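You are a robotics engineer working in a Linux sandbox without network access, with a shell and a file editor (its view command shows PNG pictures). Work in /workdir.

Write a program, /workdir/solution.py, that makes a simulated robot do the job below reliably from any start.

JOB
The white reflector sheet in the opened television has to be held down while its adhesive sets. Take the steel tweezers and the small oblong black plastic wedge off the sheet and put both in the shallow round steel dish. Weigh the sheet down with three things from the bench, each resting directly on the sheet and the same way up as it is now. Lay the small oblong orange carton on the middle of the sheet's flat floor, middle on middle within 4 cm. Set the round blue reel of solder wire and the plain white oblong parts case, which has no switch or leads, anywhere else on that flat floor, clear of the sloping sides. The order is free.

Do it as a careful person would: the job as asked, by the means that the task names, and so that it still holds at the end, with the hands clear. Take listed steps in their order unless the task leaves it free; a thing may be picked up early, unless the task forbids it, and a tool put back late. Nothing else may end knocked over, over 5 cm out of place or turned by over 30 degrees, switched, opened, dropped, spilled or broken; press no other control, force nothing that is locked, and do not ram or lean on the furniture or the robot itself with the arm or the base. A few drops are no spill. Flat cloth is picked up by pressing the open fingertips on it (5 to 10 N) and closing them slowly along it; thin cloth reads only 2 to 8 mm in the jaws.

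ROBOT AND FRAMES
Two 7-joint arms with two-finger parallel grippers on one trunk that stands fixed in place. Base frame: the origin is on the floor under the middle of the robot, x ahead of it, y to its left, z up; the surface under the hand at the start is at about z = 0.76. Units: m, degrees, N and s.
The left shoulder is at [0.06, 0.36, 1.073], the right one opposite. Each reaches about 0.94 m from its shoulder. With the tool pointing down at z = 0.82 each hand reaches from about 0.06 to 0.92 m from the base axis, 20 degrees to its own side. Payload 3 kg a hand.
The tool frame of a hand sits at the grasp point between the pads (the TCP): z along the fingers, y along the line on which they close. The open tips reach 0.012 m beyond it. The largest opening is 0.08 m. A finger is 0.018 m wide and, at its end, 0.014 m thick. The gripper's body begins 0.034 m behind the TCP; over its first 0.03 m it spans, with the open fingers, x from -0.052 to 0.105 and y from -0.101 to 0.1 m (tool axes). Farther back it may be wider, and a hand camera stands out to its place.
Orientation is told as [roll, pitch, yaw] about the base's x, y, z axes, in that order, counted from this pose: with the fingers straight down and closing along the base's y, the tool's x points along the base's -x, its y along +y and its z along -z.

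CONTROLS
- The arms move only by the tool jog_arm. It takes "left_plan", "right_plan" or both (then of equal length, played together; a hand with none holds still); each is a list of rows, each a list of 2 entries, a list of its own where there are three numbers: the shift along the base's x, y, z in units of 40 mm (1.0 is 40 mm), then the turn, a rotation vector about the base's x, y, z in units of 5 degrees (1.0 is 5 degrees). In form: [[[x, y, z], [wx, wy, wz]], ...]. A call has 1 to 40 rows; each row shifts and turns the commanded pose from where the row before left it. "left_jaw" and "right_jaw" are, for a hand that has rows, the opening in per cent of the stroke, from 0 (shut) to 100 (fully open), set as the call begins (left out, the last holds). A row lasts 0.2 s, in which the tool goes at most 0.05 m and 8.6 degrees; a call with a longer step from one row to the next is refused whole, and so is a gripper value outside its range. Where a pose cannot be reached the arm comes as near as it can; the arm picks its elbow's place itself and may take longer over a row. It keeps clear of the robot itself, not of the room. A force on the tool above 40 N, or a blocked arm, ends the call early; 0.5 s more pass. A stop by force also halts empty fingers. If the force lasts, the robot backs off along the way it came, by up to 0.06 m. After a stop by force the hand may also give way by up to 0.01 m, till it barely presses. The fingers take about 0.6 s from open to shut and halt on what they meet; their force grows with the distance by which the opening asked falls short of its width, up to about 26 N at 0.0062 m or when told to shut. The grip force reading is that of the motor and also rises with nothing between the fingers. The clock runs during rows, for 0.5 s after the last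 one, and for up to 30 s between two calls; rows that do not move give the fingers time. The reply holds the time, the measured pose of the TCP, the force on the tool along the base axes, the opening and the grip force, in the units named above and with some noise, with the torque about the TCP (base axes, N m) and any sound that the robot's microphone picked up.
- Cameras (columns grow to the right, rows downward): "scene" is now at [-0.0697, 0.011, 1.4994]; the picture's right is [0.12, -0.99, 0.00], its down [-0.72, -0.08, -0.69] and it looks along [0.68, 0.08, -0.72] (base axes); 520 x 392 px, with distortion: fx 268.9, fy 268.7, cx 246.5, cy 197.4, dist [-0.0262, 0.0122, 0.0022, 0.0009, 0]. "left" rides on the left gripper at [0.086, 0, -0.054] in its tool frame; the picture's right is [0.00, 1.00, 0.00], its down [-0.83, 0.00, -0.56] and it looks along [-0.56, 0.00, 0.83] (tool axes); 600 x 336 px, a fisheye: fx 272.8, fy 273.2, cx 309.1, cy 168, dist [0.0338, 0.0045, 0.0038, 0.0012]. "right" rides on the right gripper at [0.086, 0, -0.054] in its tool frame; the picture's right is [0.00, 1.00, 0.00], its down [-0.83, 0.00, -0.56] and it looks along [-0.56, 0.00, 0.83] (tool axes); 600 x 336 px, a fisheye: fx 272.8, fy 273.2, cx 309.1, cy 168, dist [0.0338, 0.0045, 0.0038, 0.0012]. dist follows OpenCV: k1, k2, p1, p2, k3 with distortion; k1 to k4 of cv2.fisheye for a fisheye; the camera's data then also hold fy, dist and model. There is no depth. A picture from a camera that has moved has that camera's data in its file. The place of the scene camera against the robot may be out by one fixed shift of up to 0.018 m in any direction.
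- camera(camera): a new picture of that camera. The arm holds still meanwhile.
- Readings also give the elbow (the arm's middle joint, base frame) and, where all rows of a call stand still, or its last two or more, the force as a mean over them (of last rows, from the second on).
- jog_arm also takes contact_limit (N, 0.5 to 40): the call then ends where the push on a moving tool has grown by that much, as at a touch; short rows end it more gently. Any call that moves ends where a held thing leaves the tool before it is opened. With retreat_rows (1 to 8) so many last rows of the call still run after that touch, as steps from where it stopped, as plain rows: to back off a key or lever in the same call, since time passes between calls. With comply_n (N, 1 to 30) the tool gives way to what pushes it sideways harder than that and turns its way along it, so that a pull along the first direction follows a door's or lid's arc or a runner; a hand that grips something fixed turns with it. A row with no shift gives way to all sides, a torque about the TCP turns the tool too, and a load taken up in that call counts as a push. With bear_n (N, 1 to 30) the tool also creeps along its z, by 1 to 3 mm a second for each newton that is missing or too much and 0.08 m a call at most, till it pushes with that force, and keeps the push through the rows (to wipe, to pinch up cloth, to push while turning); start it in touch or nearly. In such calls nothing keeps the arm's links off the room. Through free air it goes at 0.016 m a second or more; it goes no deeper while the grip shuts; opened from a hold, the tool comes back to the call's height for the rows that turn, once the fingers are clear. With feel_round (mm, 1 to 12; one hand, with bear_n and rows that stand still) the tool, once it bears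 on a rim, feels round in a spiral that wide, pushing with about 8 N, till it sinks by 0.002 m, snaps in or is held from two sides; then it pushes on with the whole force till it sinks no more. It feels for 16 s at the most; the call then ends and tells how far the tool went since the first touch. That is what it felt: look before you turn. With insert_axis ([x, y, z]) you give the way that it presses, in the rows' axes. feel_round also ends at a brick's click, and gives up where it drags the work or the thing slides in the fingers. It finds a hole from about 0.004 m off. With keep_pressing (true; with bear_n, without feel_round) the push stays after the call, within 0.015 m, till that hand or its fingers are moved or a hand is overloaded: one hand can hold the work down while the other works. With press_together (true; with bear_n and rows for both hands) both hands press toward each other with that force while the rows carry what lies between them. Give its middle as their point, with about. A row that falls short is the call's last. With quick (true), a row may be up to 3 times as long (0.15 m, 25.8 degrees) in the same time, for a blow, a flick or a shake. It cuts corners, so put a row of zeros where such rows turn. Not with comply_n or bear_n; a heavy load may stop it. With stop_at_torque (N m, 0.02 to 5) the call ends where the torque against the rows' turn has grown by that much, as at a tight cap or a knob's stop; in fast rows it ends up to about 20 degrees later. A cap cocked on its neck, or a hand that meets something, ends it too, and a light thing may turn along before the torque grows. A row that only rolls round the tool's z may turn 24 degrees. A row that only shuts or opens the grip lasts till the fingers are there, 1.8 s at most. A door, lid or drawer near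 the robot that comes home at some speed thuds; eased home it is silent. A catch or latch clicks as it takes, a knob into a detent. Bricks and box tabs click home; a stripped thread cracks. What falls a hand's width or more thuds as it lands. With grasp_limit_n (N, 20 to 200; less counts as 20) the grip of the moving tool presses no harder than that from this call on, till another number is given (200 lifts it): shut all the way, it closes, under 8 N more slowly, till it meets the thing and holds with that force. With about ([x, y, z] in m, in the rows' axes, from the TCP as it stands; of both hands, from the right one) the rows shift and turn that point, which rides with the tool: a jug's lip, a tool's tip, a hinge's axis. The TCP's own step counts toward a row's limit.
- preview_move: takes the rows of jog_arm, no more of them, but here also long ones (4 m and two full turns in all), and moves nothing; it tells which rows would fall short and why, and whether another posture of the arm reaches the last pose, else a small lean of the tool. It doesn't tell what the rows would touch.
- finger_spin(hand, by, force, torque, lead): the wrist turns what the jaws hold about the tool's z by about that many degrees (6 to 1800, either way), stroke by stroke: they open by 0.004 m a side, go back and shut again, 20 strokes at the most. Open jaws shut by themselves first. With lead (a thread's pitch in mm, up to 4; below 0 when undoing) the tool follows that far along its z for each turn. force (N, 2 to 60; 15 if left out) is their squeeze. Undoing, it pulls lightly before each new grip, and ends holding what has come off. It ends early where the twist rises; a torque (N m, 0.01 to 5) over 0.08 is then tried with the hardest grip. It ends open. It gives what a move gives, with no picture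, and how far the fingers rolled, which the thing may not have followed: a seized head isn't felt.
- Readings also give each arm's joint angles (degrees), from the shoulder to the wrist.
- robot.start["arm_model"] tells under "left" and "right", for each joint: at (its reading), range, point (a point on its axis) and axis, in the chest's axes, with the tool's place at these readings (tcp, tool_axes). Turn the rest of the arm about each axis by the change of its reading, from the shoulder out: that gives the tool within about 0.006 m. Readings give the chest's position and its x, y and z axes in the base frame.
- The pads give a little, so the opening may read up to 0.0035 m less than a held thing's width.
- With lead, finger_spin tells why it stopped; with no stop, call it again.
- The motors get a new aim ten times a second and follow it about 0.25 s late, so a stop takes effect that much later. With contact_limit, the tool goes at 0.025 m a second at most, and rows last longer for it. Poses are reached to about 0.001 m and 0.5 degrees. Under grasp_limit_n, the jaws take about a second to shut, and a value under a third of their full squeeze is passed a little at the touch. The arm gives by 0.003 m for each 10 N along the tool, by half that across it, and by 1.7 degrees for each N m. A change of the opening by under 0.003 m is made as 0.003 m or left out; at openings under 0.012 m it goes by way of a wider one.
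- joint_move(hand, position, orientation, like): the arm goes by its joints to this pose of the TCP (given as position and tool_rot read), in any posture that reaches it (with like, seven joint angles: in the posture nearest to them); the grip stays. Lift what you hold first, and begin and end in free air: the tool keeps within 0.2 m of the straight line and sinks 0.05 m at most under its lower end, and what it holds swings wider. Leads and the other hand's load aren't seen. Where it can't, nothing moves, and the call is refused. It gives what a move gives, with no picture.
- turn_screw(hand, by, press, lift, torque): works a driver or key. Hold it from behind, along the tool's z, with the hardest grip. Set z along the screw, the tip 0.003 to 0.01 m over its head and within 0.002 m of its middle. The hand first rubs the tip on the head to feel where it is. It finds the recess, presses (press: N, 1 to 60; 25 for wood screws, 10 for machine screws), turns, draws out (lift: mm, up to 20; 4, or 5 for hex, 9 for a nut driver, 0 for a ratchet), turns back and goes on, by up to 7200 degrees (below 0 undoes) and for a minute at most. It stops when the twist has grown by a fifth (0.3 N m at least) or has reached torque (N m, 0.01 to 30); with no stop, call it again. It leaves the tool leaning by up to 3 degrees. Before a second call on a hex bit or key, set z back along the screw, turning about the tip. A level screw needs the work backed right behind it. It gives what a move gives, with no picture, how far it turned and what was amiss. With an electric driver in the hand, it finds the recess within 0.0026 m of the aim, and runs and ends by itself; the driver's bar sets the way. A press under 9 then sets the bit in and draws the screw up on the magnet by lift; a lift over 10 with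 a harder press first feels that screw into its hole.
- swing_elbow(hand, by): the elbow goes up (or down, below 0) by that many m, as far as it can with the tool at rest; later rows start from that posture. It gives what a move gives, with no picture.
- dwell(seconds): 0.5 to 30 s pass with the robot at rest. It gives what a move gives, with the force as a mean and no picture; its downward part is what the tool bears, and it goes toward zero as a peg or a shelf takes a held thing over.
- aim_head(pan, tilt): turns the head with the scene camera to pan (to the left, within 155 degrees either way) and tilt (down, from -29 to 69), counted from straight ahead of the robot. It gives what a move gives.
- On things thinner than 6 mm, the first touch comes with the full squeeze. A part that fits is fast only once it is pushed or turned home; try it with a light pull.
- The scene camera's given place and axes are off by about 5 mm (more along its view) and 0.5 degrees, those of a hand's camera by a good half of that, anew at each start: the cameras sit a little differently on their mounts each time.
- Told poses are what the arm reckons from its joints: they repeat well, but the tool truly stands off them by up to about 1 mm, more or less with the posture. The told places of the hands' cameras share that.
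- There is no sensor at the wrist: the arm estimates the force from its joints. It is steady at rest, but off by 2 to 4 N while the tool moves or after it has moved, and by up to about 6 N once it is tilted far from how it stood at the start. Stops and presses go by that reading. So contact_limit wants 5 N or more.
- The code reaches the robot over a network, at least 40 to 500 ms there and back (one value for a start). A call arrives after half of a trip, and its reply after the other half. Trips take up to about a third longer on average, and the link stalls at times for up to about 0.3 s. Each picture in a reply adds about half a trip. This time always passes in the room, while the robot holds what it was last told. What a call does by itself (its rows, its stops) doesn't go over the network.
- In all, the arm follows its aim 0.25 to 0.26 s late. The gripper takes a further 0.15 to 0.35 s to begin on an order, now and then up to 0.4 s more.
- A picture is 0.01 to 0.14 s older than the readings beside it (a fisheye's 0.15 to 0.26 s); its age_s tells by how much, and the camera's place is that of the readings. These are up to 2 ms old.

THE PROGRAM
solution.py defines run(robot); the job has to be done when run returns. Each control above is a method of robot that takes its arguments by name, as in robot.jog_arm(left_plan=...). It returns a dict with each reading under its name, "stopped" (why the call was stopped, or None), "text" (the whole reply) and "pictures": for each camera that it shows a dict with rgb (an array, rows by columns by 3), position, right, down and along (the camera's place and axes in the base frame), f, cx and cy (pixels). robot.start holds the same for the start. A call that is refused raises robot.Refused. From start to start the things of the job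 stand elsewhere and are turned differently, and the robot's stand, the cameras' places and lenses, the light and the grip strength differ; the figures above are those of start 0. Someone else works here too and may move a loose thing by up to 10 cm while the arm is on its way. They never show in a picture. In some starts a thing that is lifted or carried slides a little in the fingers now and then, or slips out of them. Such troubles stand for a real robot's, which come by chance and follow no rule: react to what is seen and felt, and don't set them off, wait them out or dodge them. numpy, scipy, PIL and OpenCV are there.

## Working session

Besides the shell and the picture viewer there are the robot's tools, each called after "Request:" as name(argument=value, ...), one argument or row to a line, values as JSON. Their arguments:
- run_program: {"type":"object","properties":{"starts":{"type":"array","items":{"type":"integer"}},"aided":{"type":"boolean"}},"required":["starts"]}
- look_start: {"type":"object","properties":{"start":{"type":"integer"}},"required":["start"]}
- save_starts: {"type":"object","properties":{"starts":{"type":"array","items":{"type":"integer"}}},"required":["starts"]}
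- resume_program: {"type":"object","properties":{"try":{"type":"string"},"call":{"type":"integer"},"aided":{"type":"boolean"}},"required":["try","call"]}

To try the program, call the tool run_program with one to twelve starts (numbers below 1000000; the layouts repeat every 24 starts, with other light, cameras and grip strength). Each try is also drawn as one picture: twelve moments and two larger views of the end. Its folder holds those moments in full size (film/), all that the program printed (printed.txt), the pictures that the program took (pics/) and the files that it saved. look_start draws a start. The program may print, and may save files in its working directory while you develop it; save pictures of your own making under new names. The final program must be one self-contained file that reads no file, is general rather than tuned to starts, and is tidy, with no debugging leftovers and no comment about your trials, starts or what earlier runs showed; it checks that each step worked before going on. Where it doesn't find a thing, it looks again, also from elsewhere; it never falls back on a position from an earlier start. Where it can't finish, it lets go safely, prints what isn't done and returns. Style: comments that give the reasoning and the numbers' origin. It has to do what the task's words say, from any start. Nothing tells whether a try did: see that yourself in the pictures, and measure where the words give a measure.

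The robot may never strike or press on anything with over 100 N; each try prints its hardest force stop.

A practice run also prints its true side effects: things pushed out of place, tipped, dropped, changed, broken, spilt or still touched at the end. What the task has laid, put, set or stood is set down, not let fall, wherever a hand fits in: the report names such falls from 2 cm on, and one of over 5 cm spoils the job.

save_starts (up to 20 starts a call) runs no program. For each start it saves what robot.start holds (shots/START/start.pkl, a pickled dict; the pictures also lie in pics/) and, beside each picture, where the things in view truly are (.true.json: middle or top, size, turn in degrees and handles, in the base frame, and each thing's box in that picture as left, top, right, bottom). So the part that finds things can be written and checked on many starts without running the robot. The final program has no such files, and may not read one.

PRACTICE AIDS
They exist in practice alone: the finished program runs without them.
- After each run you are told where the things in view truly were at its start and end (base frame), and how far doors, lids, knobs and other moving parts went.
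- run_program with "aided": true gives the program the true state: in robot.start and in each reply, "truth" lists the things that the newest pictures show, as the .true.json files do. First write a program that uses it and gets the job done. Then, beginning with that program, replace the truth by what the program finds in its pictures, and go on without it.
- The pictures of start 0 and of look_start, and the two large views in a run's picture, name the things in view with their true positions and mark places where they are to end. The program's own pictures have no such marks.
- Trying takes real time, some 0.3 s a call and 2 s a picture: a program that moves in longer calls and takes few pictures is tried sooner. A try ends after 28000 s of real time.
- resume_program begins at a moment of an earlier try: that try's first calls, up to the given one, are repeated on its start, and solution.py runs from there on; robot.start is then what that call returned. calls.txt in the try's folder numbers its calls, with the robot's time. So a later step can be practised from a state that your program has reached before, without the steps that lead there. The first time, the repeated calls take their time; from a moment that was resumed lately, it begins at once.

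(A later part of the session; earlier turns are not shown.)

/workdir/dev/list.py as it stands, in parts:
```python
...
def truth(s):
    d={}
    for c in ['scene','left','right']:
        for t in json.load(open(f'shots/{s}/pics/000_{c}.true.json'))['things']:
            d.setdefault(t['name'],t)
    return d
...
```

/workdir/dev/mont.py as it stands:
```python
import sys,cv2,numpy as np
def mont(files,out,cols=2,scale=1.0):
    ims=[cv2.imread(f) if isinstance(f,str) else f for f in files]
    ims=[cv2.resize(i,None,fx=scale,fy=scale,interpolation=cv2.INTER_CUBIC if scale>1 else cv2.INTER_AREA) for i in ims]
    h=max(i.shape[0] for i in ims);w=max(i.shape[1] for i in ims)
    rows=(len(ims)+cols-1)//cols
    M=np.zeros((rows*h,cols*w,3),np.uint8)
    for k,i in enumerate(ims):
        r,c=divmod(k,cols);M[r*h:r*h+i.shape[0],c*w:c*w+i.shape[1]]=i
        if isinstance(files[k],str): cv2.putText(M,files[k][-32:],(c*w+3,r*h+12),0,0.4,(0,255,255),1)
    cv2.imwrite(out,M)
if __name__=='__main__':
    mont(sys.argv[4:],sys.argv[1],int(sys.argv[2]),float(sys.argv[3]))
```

View /workdir/dev/m1.png

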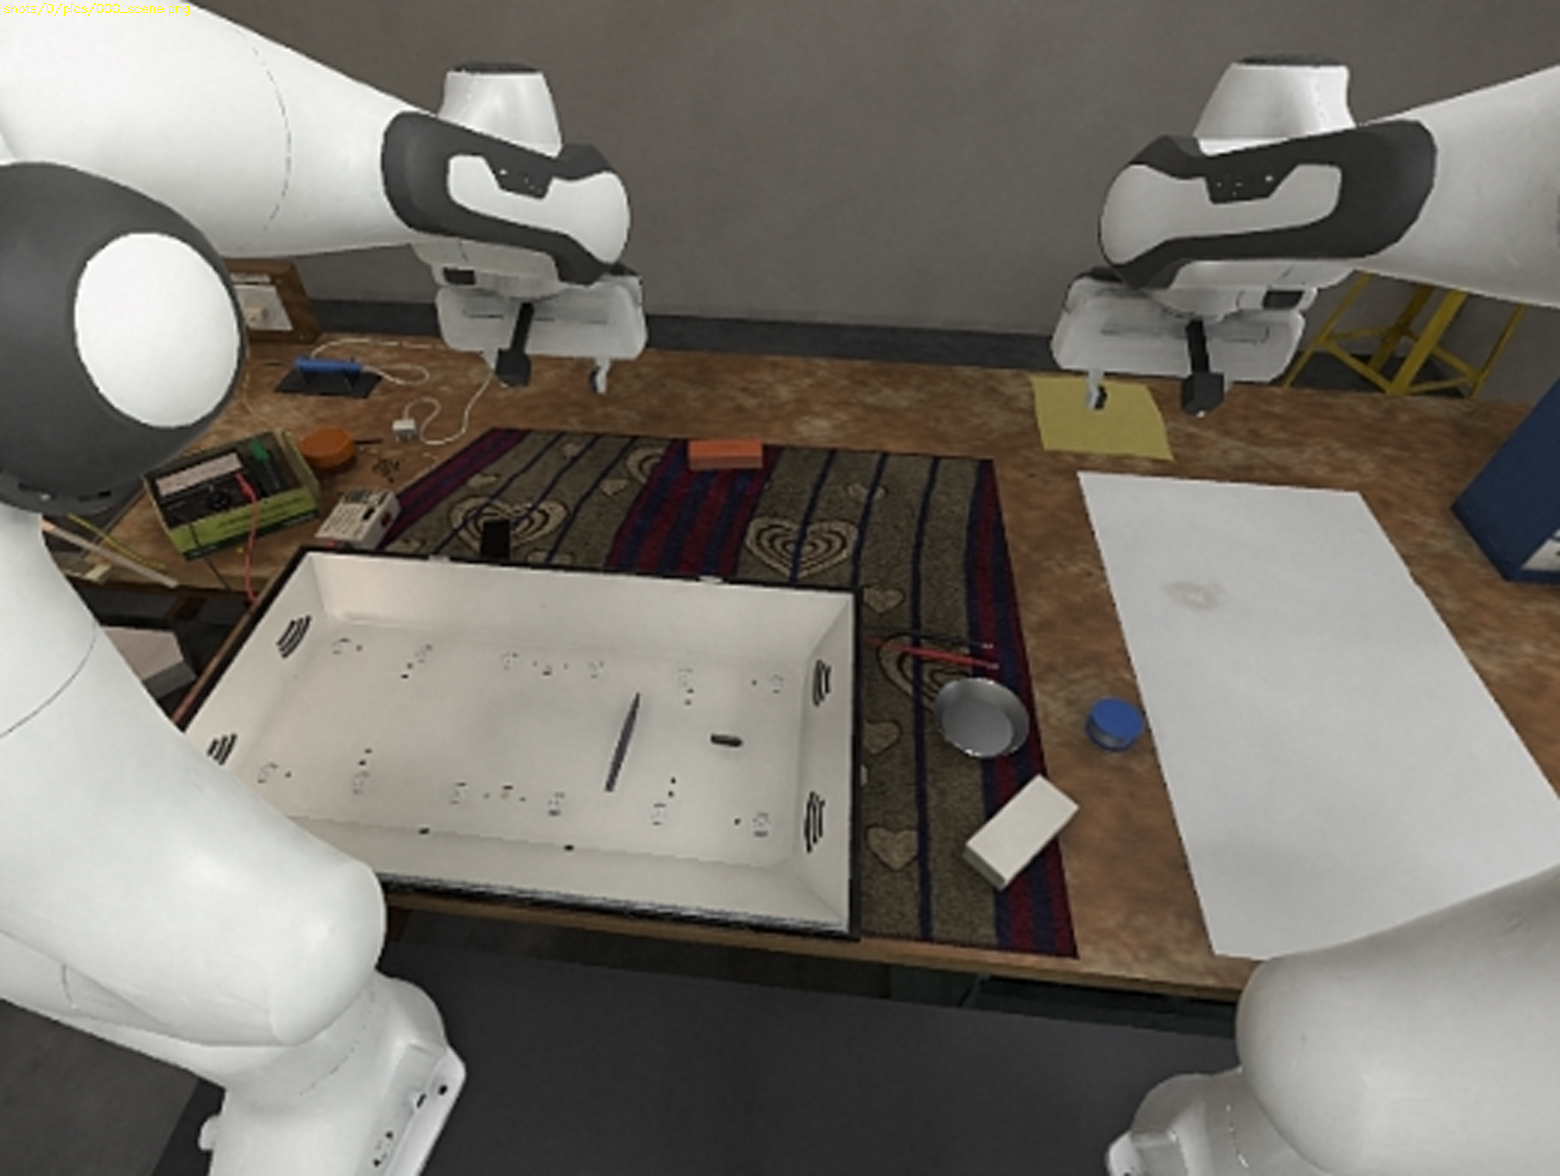

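View /workdir/dev/m2.png

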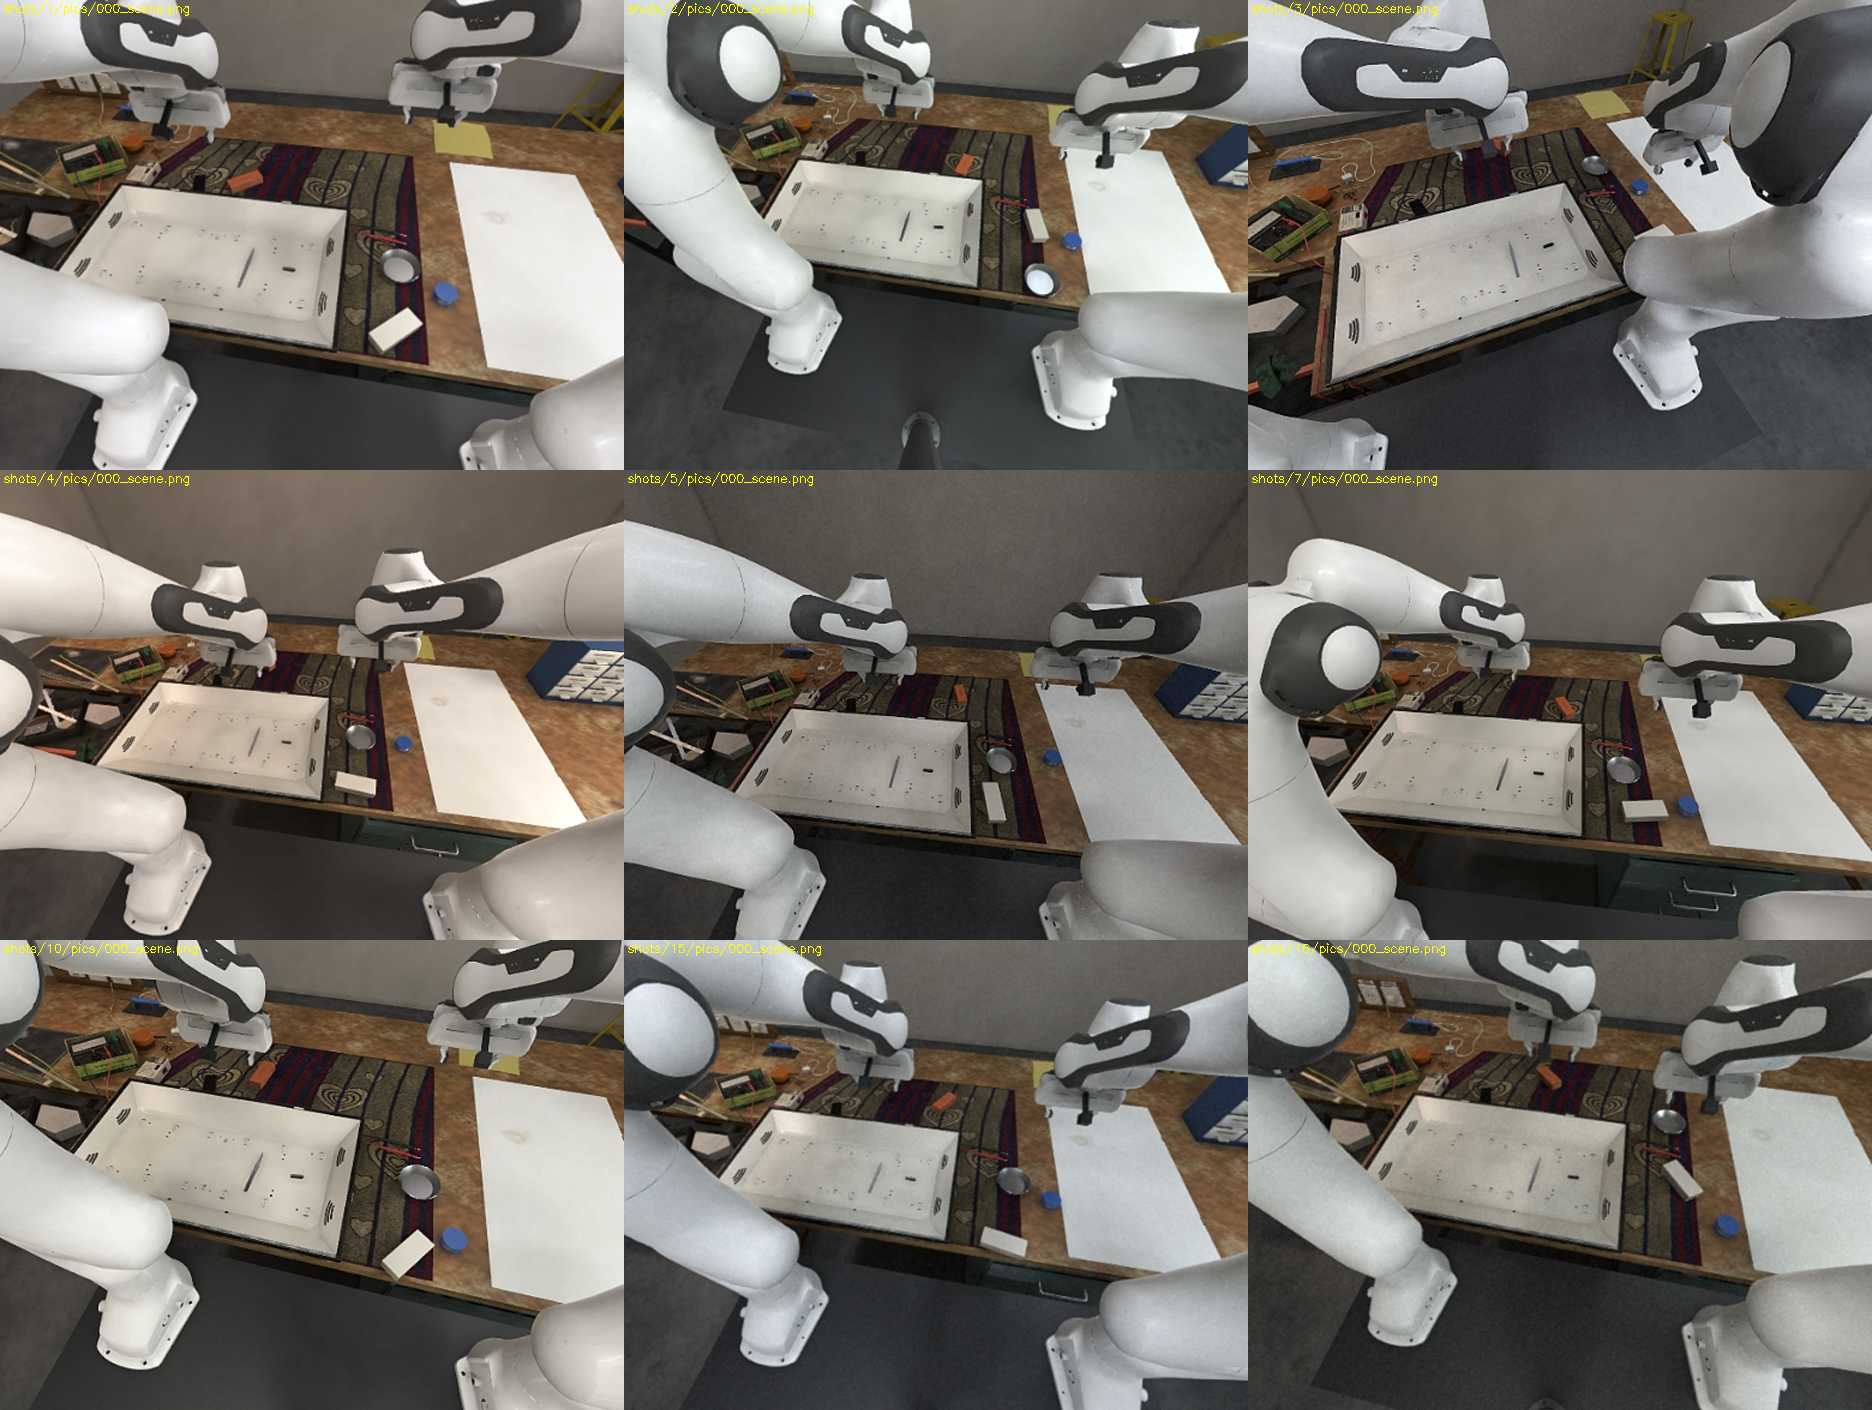

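```bash
cd /workdir; cat > dev/lib0.py <<'E'
import numpy as np, cv2, pickle
from scipy.spatial.transform import Rotation as Rot
R0=np.diag([-1.,1.,-1.])
def rot_of(rpy): return Rot.from_euler('xyz',rpy,degrees=True).as_matrix()@R0
def Rz(a): return Rot.from_euler('z',a,degrees=True).as_matrix()
def lean(bearing,tilt):
    b=np.radians(bearing); return Rot.from_rotvec(np.radians(tilt)*np.array([np.sin(b),-np.cos(b),0])).as_matrix()
class B:
    def __init__(s,robot):
        s.r=robot; s.last=robot.start
        s.cmd={h:(np.array(s.last[h+'_position']),rot_of(s.last[h+'_tool_rot'])) for h in('left','right')}
        s.truth={}
        s.note(robot.start)
    def note(s,rep):
        if 'left_position' in rep: s.last=rep
        tr=rep.get('truth')
        if tr:
            for t in (tr['things'] if isinstance(tr,dict) else tr): s.truth[t['name']]=t
        return rep
    def rows(s,h,p,R,step=0.04,turn=8,frm=None):
        p0,Ra=frm or s.cmd[h]
        d=np.array(p)-p0; w=Rot.from_matrix(R@Ra.T).as_rotvec(degrees=True)
        n=max(1,int(np.ceil(max(np.linalg.norm(d)/step,np.linalg.norm(w)/turn))))
        return [[list(map(float,d/n/0.04)),list(map(float,w/n/5))]]*n
    def go(s,h,p,R=None,jaw=None,step=0.04,show=False,still=0,**kw):
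        if R is None: R=s.cmd[h][1]
        rows=s.rows(h,p,R,step)+[[[0,0,0],[0,0,0]]]*still
        a={h+'_plan':rows}
        if jaw is not None: a[h+'_jaw']=jaw
        rep=s.note(s.r.jog_arm(**a,**kw))
        s.cmd[h]=(np.array(p,float),R)
        pm=np.array(rep[h+'_position']);Rm=rot_of(rep[h+'_tool_rot'])
        e=pm-p; ea=np.linalg.norm(Rot.from_matrix(Rm@R.T).as_rotvec(degrees=True))
        print(f"t={rep['time']:.1f}",h,'to',np.round(p,4),'err',np.round(e*1000,1),round(ea,1),'F',rep[h+'_ft_force'],'w',rep[h+'_width'],'g',rep[h+'_grip_force'],'q',rep[h+'_joint angles'],rep['stopped'])
        if show: print(rep['text'])
        if rep['stopped'] or np.linalg.norm(e)>0.004: s.cmd[h]=(pm,Rm)
        return rep
    def pic(s,c):
        return s.note(s.r.camera(camera=c))
E
cat dev/lib0.py - > solution.py <<'E'
def run(robot):
    b=B(robot); T=b.truth
    print(list(T)); print([a for a in dir(robot) if not a.startswith('_')])
    c=lambda n:np.array(T[n]['centre'])
    up=lambda z:np.array([0,0,z])
    r=robot.preview_move(left_plan=b.rows('left',c('orange carton'),R0,step=1,turn=180)); print({k:v for k,v in r.items() if k not in('pictures','truth')})
    r=robot.preview_move(left_plan=b.rows('left',c('steel tweezers'),Rz(30)@R0,step=1,turn=180)); print({k:v for k,v in r.items() if k not in('pictures','truth')})
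    r=robot.preview_move(left_plan=b.rows('left',[0.62,-0.3,1.0],Rz(30)@R0,step=0.1,turn=180)); print({k:v for k,v in r.items() if k not in('pictures','truth')})
    r=b.go('left',c('steel tweezers')+up(0.25),R0,show=True); print(r.keys(), r['pictures'].keys())
    b.pic('left')
    b.go('left',c('steel tweezers')+up(0.07),R0); b.pic('left')
    b.go('left',c('steel tweezers')+up(0.04),Rz(-90)@R0); b.pic('left')
    b.go('left',c('black plastic wedge')+up(0.04),Rz(-90)@R0); b.pic('left')
    b.go('left',c('black plastic wedge')+up(0.04),R0); b.pic('left')
    b.go('left',[0.8,0.17,0.95],R0); b.pic('left')
    b.go('right',c('steel screw dish')+up(0.07),R0); b.pic('right')
    b.go('right',c('white parts case')+up(0.08),R0); b.pic('right')
    b.go('right',c('reel of solder wire')+up(0.06),R0); r=b.pic('right'); print(r['text'])
    b.pic('scene')
E
python3 dev/mont.py dev/m1.png 1 3 start0/pics/000_scene.png
```

```text
(no output)
```

Request:
run_program(
  starts=[0],
  aided=true,
)

```text
start 0: the program ran to its end; ended at 21 s after 22 calls; force stops 0; side effects: none; picture: runs/003_start0/film.png
truly, at the start (base frame, m): steel tweezers middle [0.389, 0.192, 0.773], turned -4.0 degrees; steel screw dish middle [0.456, -0.195, 0.774], turned 179.0 degrees; black plastic wedge middle [0.398, 0.081, 0.777], turned -94.0 degrees; orange carton middle [0.908, 0.144, 0.775], turned -81.0 degrees; backlight pan of the television top [0.395, 0.3, 0.773], turned -90.0 degrees; white parts case middle [0.325, -0.223, 0.777], turned 136.0 degrees; reel of solder wire middle [0.468, -0.344, 0.773], turned -35.0 degrees; black lead of the LED tester middle [0.591, 0.279, 0.764]; red lead of the LED tester middle [0.581, 0.294, 0.764]; heart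 pattern blanket middle [0.585, 0.193, 0.761], its own corners [[0.21, 0.683, 0.761], [0.21, -0.265, 0.761], [0.96, -0.265, 0.761], [0.96, 0.532, 0.761]], 100% lying open; black stand foot of the television middle [0.664, 0.429, 0.768], turned -164.0 degrees; black probe of the LED tester middle [0.58, -0.173, 0.766], turned -98.0 degrees; red probe of the LED tester middle [0.55, -0.173, 0.766], turned -98.0 degrees; white reflector sheet middle [0.401, 0.299, 0.782], its own corners [[0.201, 0.648, 0.809], [0.201, -0.048, 0.809], [0.602, -0.048, 0.808], [0.602, 0.648, 0.808]], 100% lying open; opened television middle [0.4, 0.298, 0.788], turned -90.0 degrees; sprung leg of the steel tweezers middle [0.388, 0.192, 0.776], turned to 3.4 degrees (shut 0.0, open 4.0)
truly, at the end (base frame, m): steel screw dish middle [0.456, -0.195, 0.774], turned 179.0 degrees; black plastic wedge middle [0.398, 0.081, 0.777], turned -94.0 degrees; orange carton middle [0.908, 0.144, 0.775], turned -81.0 degrees; backlight pan of the television top [0.395, 0.3, 0.773], turned -90.0 degrees; white parts case middle [0.325, -0.223, 0.777], turned 136.0 degrees; reel of solder wire middle [0.468, -0.344, 0.773], turned -35.0 degrees; red probe of the LED tester middle [0.55, -0.173, 0.766], turned -98.0 degrees; black probe of the LED tester middle [0.58, -0.173, 0.766], turned -98.0 degrees; white diffuser plate middle [0.585, -0.595, 0.761], turned 0.0 degrees; heart pattern blanket middle [0.585, 0.193, 0.761], its own corners [[0.21, 0.683, 0.761], [0.21, -0.265, 0.761], [0.96, -0.265, 0.761], [0.96, 0.532, 0.761]], 100% lying open; black lead of the LED tester middle [0.591, 0.279, 0.764]; red lead of the LED tester middle [0.581, 0.294, 0.764]; top drawer of the chest middle [0.368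, -0.44, 0.547], slid to 0.0 (shut 0.0, open 0.38); black stand foot of the television middle [0.664, 0.429, 0.768], turned -164.0 degrees; sprung leg of the steel tweezers middle [0.388, 0.192, 0.776], turned to 3.4 degrees (shut 0.0, open 4.0)
truly, parts that move: sprung leg of the steel tweezers turns from 0 (shut) to 4 (open) degrees: 3.4 at the start, 3.4 to 3.4 on the way, 3.4 at the end; top drawer of the chest slides from 0 (shut) to 380 (open) mm: 0 at the start, 0 to 0 on the way, 0 at the end
23] err [-0.8  0.2 -0.1] 0.2 F [-0.1, 0.9, -0.1] w 0.08 g 0.1 q [14.7, -29.2, 12.4, 154.7, 7.2, 54.0, 21.3] None
time: 2.2
left_position: [0.3882, 0.1922, 1.0229]
left_tool_rot: [0.1, -0.2, -0.1]
left_ft_force: [-0.1, 0.9, -0.1]
left_ft_torque: [0.14, 0.3, 0.01]
left_width: 0.08
left_grip_force: 0.1
left_joint angles: [14.7, -29.2, 12.4, 154.7, 7.2, 54.0, 21.3]
left_elbow: [-0.0251, 0.3641, 1.3879]
right_position: [0.6253, -0.3037, 1.0896]
right_tool_rot: [-0.1, 0.0, 0.1]
right_ft_force: [-0.5, 0.3, -0.9]
right_ft_torque: [-0.15, -0.02, 0.03]
right_width: 0.08
right_grip_force: 0.1
right_joint angles: [3.3, 2.7, 2.4, 112.4, -0.2, 64.9, 5.8]
right_elbow: [0.1569, -0.351, 1.385]
left joints allow a turn about the tool's z of: [280.0, -140.0]
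chest position: [0.0003, -0.0, 1.0732]
chest axes: [[1.0, 0.0, -0.0001], [0.0, 1.0, 0.0], [0.0001, 0.0, 1.0]]
head pan, tilt: [6.7, 46.4]
dict_keys(['stopped', 'text', 'time', 'left_position', 'left_tool_rot', 'left_ft_force', 'left_ft_torque', 'left_width', 'left_grip_force', 'left_joint angles', 'left_elbow', 'right_position', 'right_tool_rot', 'right_ft_force', 'right_ft_torque', 'right_width', 'right_grip_force', 'right_joint angles', 'right_elbow', "left joints allow a turn about the tool's z of", 'chest position', 'chest axes', 'head pan, tilt', 'truth', 'pictures']) dict_keys([])
t=3.9 left to [0.389 0.192 0.843] err [-0.5  0.1  1.1] 0.2 F [-0.7, 0.8, -1.2] w 0.08 g 0.0 q [11.4, -0.1, 15.7, 161.7, 0.1, 18.6, 26.9] None
t=7.3 left to [0.389 0.192 0.813] err [ 0.1  0.  -0.3] 0.2 F [-0.8, 1.8, 0.1] w 0.08 g 0.0 q [5.3, 7.2, 19.0, 160.8, -11.6, 12.6, -54.6] None
t=8.6 left to [0.398 0.081 0.817] err [-0.4 -0.3  0.1] 0.4 F [-0.3, 1.3, -0.8] w 0.08 g 0.1 q [16.5, 14.0, 20.4, 148.2, -15.8, 19.4, -38.8] None
t=11.8 left to [0.398 0.081 0.817] err [ 0.3  0.2 -0.1] 0.4 F [-0.3, 1.3, -0.2] w 0.08 g 0.0 q [33.0, 13.0, 5.7, 148.7, -3.7, 18.3, 42.4] None
t=14.7 left to [0.8  0.17 0.95] err [-0.6  0.7  0.2] 0.4 F [-0.9, -0.2, -0.7] w 0.08 g 0.1 q [14.0, 47.7, 0.6, 64.3, -0.2, 68.3, 14.6] None
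t=17.1 right to [ 0.456 -0.195  0.844] err [ 0.2  0.7 -0.4] 0.2 F [1.6, 0.1, -0.6] w 0.08 g 0.0 q [12.1, 7.3, 9.9, 150.9, -3.6, 21.9, 25.2] None
t=18.9 right to [ 0.325 -0.223  0.857] err [ 0.5 -0.1 -0.7] 0.2 F [1.0, 1.3, -0.5] w 0.08 g 0.0 q [6.3, -14.4, 27.4, 173.8, 19.5, 20.0, 14.3] None
t=20.6 right to [ 0.468 -0.344  0.833] err [ 0.3  0.3 -0.7] 0.3 F [-1.0, 0.4, 0.0] w 0.08 g 0.0 q [-14.4, 7.2, 15.4, 154.3, -5.7, 19.0, 6.1] None
taken
```

```bash
cd /workdir; head -c 2500 runs/003_start0/printed.txt; ls runs/003_start0 runs/003_start0/pics; python3 dev/mont.py dev/m1.png 2 1.6 $(ls runs/003_start0/pics/*.png | grep -v 000_ | head -6); python3 dev/mont.py dev/m2.png 2 1.6 $(ls runs/003_start0/pics/*.png | grep -v 000_ | tail -4)
```

```text
['steel tweezers', 'steel screw dish', 'black plastic wedge', 'orange carton', 'backlight pan of the television', 'white parts case', 'reel of solder wire', 'black lead of the LED tester', 'red lead of the LED tester', 'heart pattern blanket', 'black stand foot of the television', 'black probe of the LED tester', 'red probe of the LED tester', 'white reflector sheet', 'opened television', 'sprung leg of the steel tweezers']
['Refused', 'start']
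{'stopped': None, 'text': 'left hand would fall short: row 1 (row 1: the arm is stretched; short by 0.096 m and 0.0 degrees; no clear posture reaches the last pose from here)', 'left hand would fall short': 'row 1 (row 1: the arm is stretched; short by 0.096 m and 0.0 degrees; no clear posture reaches the last pose from here)'}
{'stopped': None, 'text': 'every row is in reach', 'every row is in reach': ''}
{'stopped': None, 'text': 'left hand would fall short: row 5, 6 (row 5: the arm would meet the other arm; short by 0.05 m and 3.0 degrees; no clear posture reaches the last pose from here)', 'left hand would fall short': 'row 5, 6 (row 5: the arm would meet the other arm; short by 0.05 m and 3.0 degrees; no clear posture reaches the last pose from here)'}
t=2.2 left to [0.389 0.192 1.023] err [-0.8  0.2 -0.1] 0.2 F [-0.1, 0.9, -0.1] w 0.08 g 0.1 q [14.7, -29.2, 12.4, 154.7, 7.2, 54.0, 21.3] None
time: 2.2
left_position: [0.3882, 0.1922, 1.0229]
left_tool_rot: [0.1, -0.2, -0.1]
left_ft_force: [-0.1, 0.9, -0.1]
left_ft_torque: [0.14, 0.3, 0.01]
left_width: 0.08
left_grip_force: 0.1
left_joint angles: [14.7, -29.2, 12.4, 154.7, 7.2, 54.0, 21.3]
left_elbow: [-0.0251, 0.3641, 1.3879]
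right_position: [0.6253, -0.3037, 1.0896]
right_tool_rot: [-0.1, 0.0, 0.1]
right_ft_force: [-0.5, 0.3, -0.9]
right_ft_torque: [-0.15, -0.02, 0.03]
right_width: 0.08
right_grip_force: 0.1
right_joint angles: [3.3, 2.7, 2.4, 112.4, -0.2, 64.9, 5.8]
right_elbow: [0.1569, -0.351, 1.385]
left joints allow a turn about the tool's z of: [280.0, -140.0]
chest position: [0.0003, -0.0, 1.0732]
chest axes: [[1.0, 0.0, -0.0001], [0.0, 1.0, 0.0], [0.0001, 0.0, 1.0]]
head pan, tilt: [6.7, 46.4]
dict_keys(['stopped', 'text', 'time', 'left_position', 'left_tool_rot', 'left_ft_force', 'left_ft_torque', 'left_width', 'left_grip_force', 'left_joint angles', 'left_elbow', 'right_position', 'right_tool_rot', 'right_ft_force', 'right_ft_torque', 'right_width', 'right_grip_force', 'right_joint angles', 'right_elbow', "left joints allow a turn about the tool's z runs/003_start0:
calls.txt
film
film.png
pics
printed.txt
solution.py

runs/003_start0/pics:
000_left.json
000_left.png
000_right.json
000_right.png
000_scene.json
000_scene.png
005_left.json
005_left.png
007_left.json
007_left.png
010_left.json
010_left.png
012_left.json
012_left.png
014_left.json
014_left.png
017_left.json
017_left.png
019_right.json
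019_right.png
021_right.json
021_right.png
024_right.json
024_right.png
025_scene.json
025_scene.png
```

View /workdir/dev/m1.png

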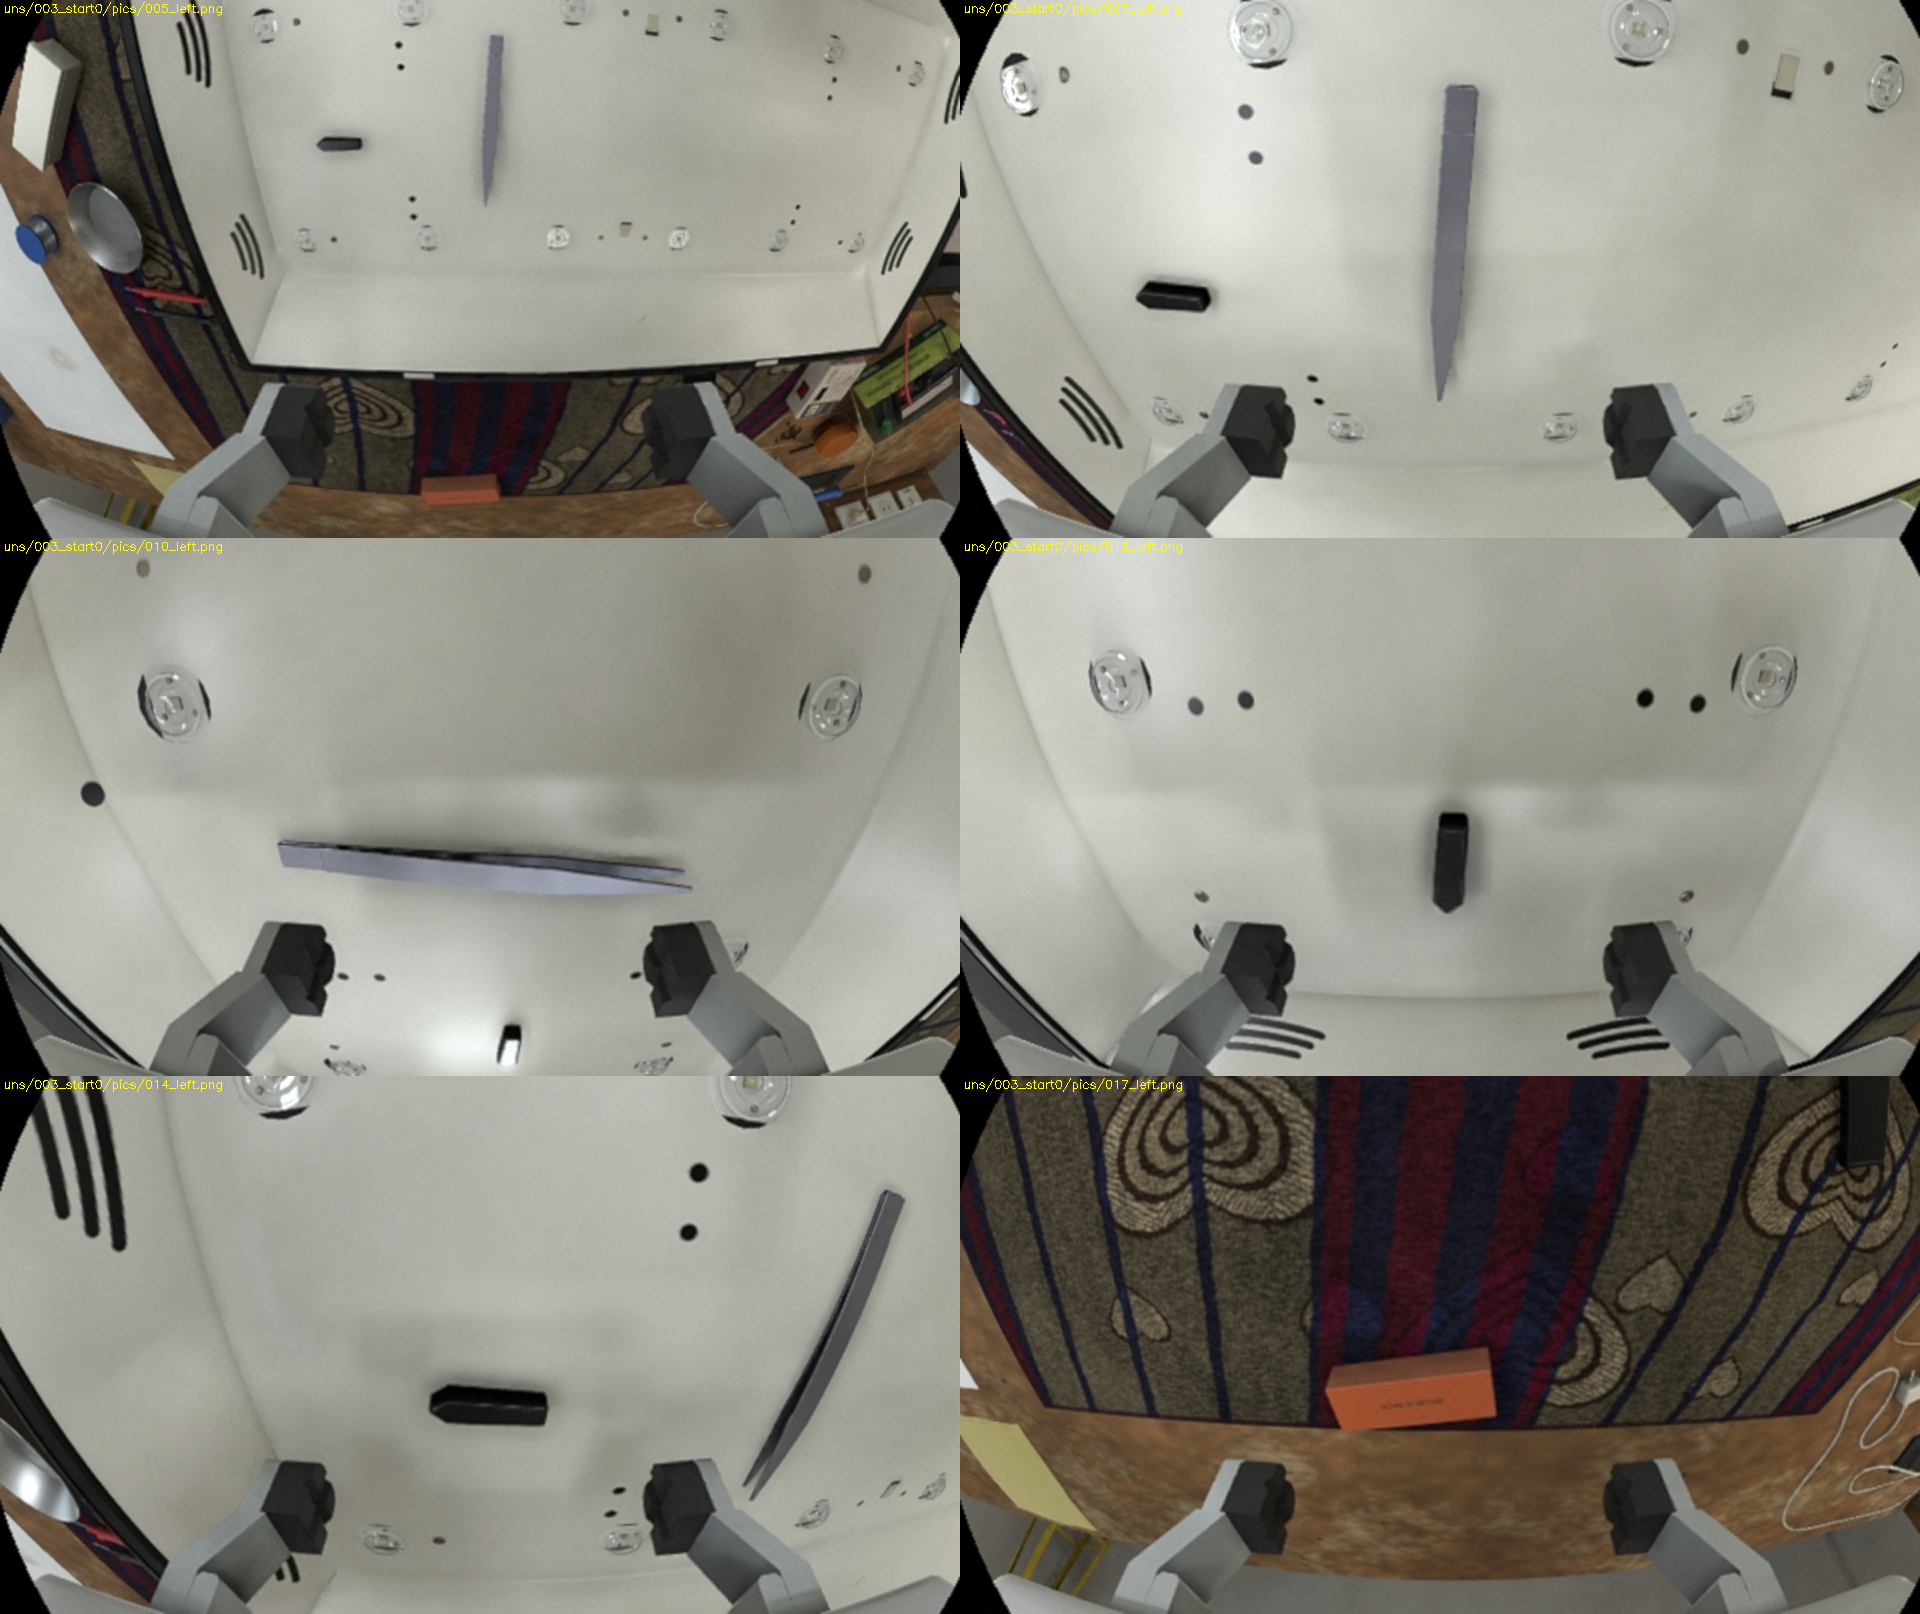

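View /workdir/dev/m2.png

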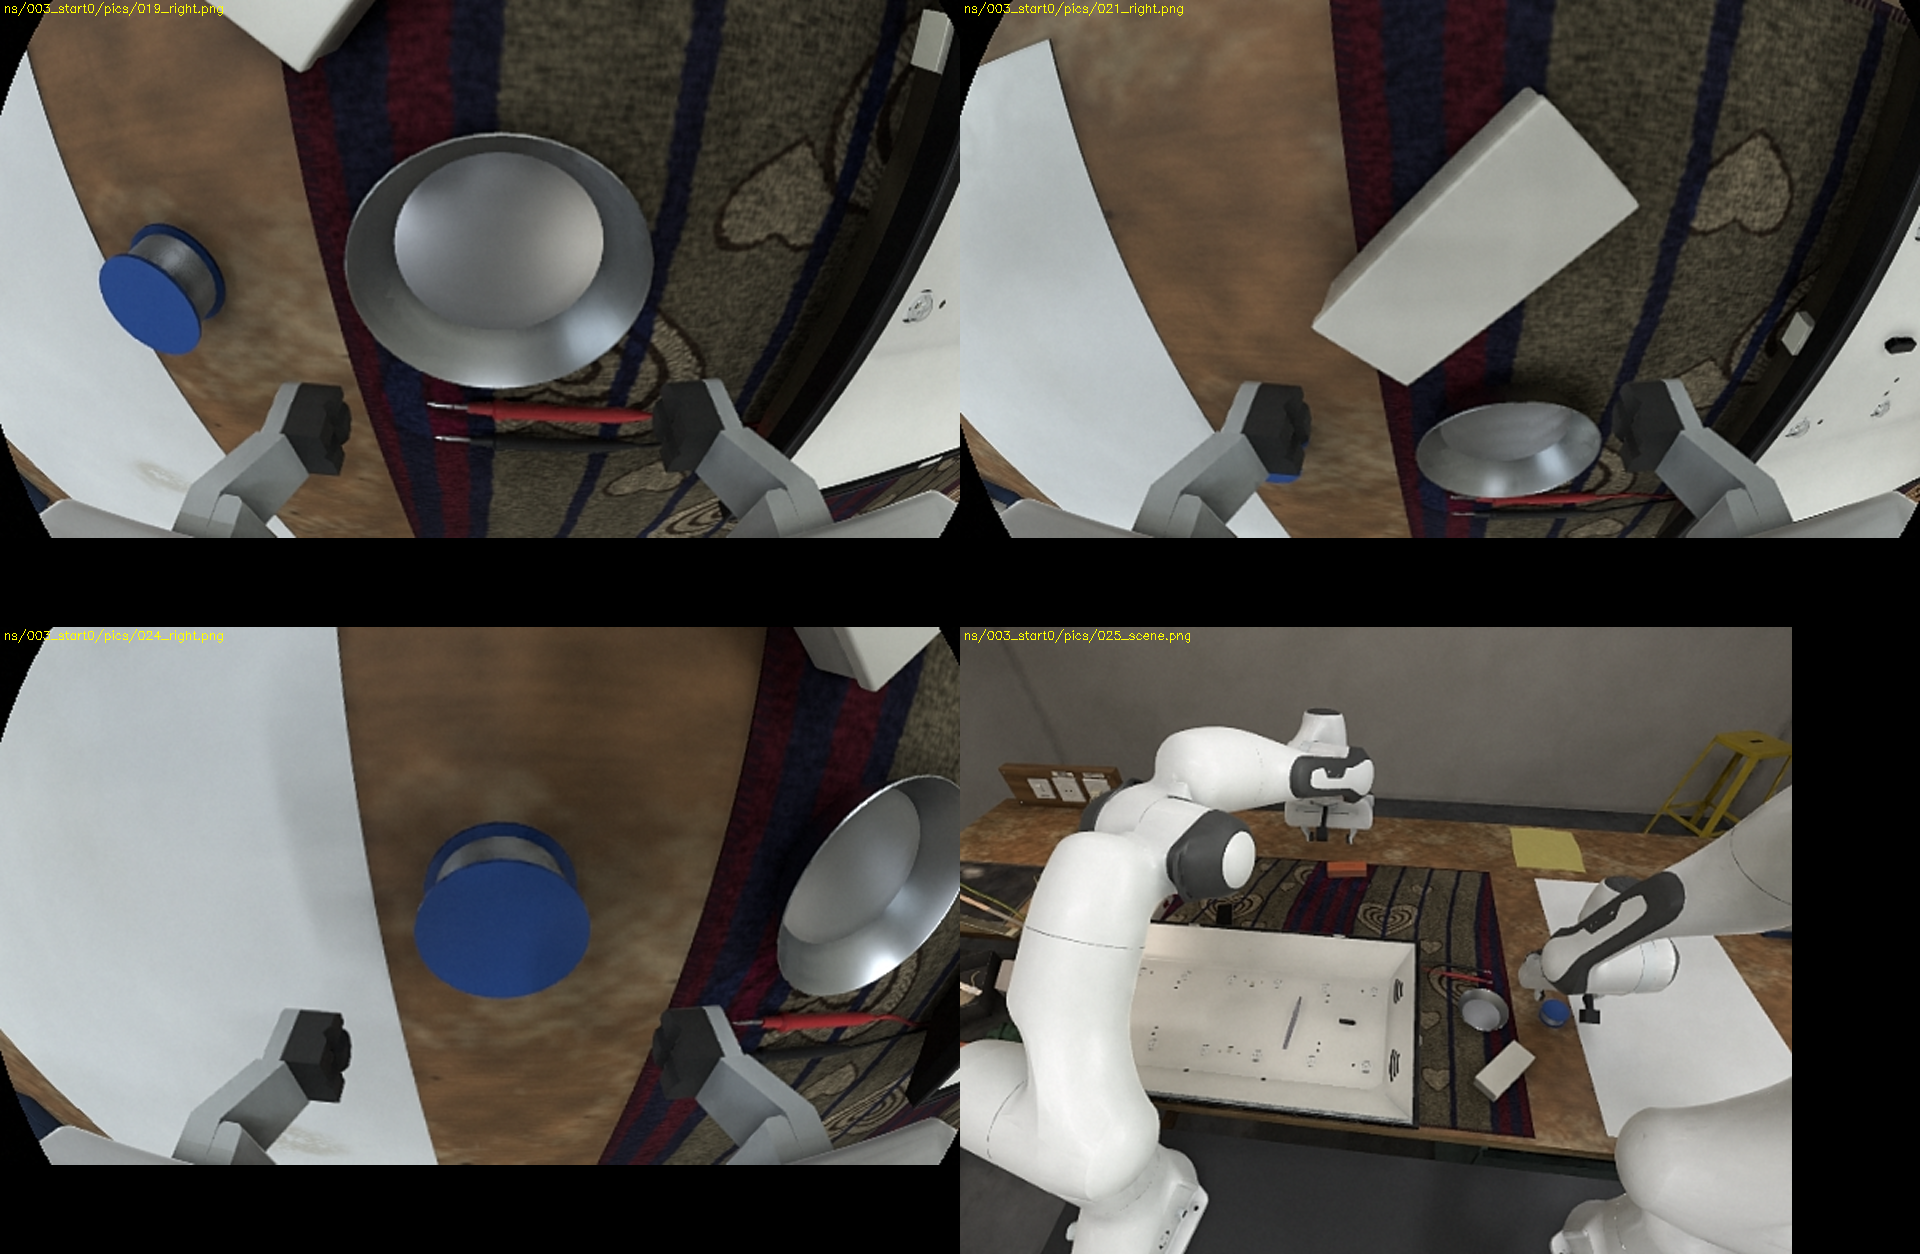

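```bash
cd /workdir; cat dev/lib0.py - > solution.py <<'E'
def run(robot):
    b=B(robot); T=b.truth
    c=lambda n:np.array(T[n]['centre'])
    S=np.array([0.06,0.36,0]); d=c('orange carton')-S; be=np.degrees(np.arctan2(d[1],d[0])); u=Rz(be)@[1,0,0]
    P=lambda r,z:S+u*r+[0,0,z]
    b.go('left',P(0.7,0.95),Rz(be-90)@R0,jaw=0)
    for r in(0.78,0.80,0.82): b.go('left',P(r,0.86),step=0.02,still=2)
    b.go('left',P(0.75,0.9),Rz(be-179)@R0)
    R=lean(be,36)@Rz(be-180)@R0
    b.go('left',P(0.84,0.83),R)
    for r in(0.87,0.88,0.89,0.90):
        print(robot.preview_move(left_plan=b.rows('left',P(r,0.81),R,0.01))['text'])
        b.go('left',P(r,0.81),R,step=0.01,still=2)
    b.pic('left'); b.pic('scene')
    b.go('left',P(0.888,0.81),R,still=3)
    b.go('left',P(0.888,0.79),R,step=0.002,contact_limit=6,show=True)
    b.go('left',b.cmd['left'][0],still=3)
    b.pic('left');print(T['orange carton'])
    for k in range(4):
        b.go('left',b.cmd['left'][0]-u*0.03,step=0.01)
        b.pic('left');print(T['orange carton'])
    b.go('left',b.cmd['left'][0]+[0,0,0.1])
    b.pic('left');print(T['orange carton'])
E
```

```text
(no output)
```

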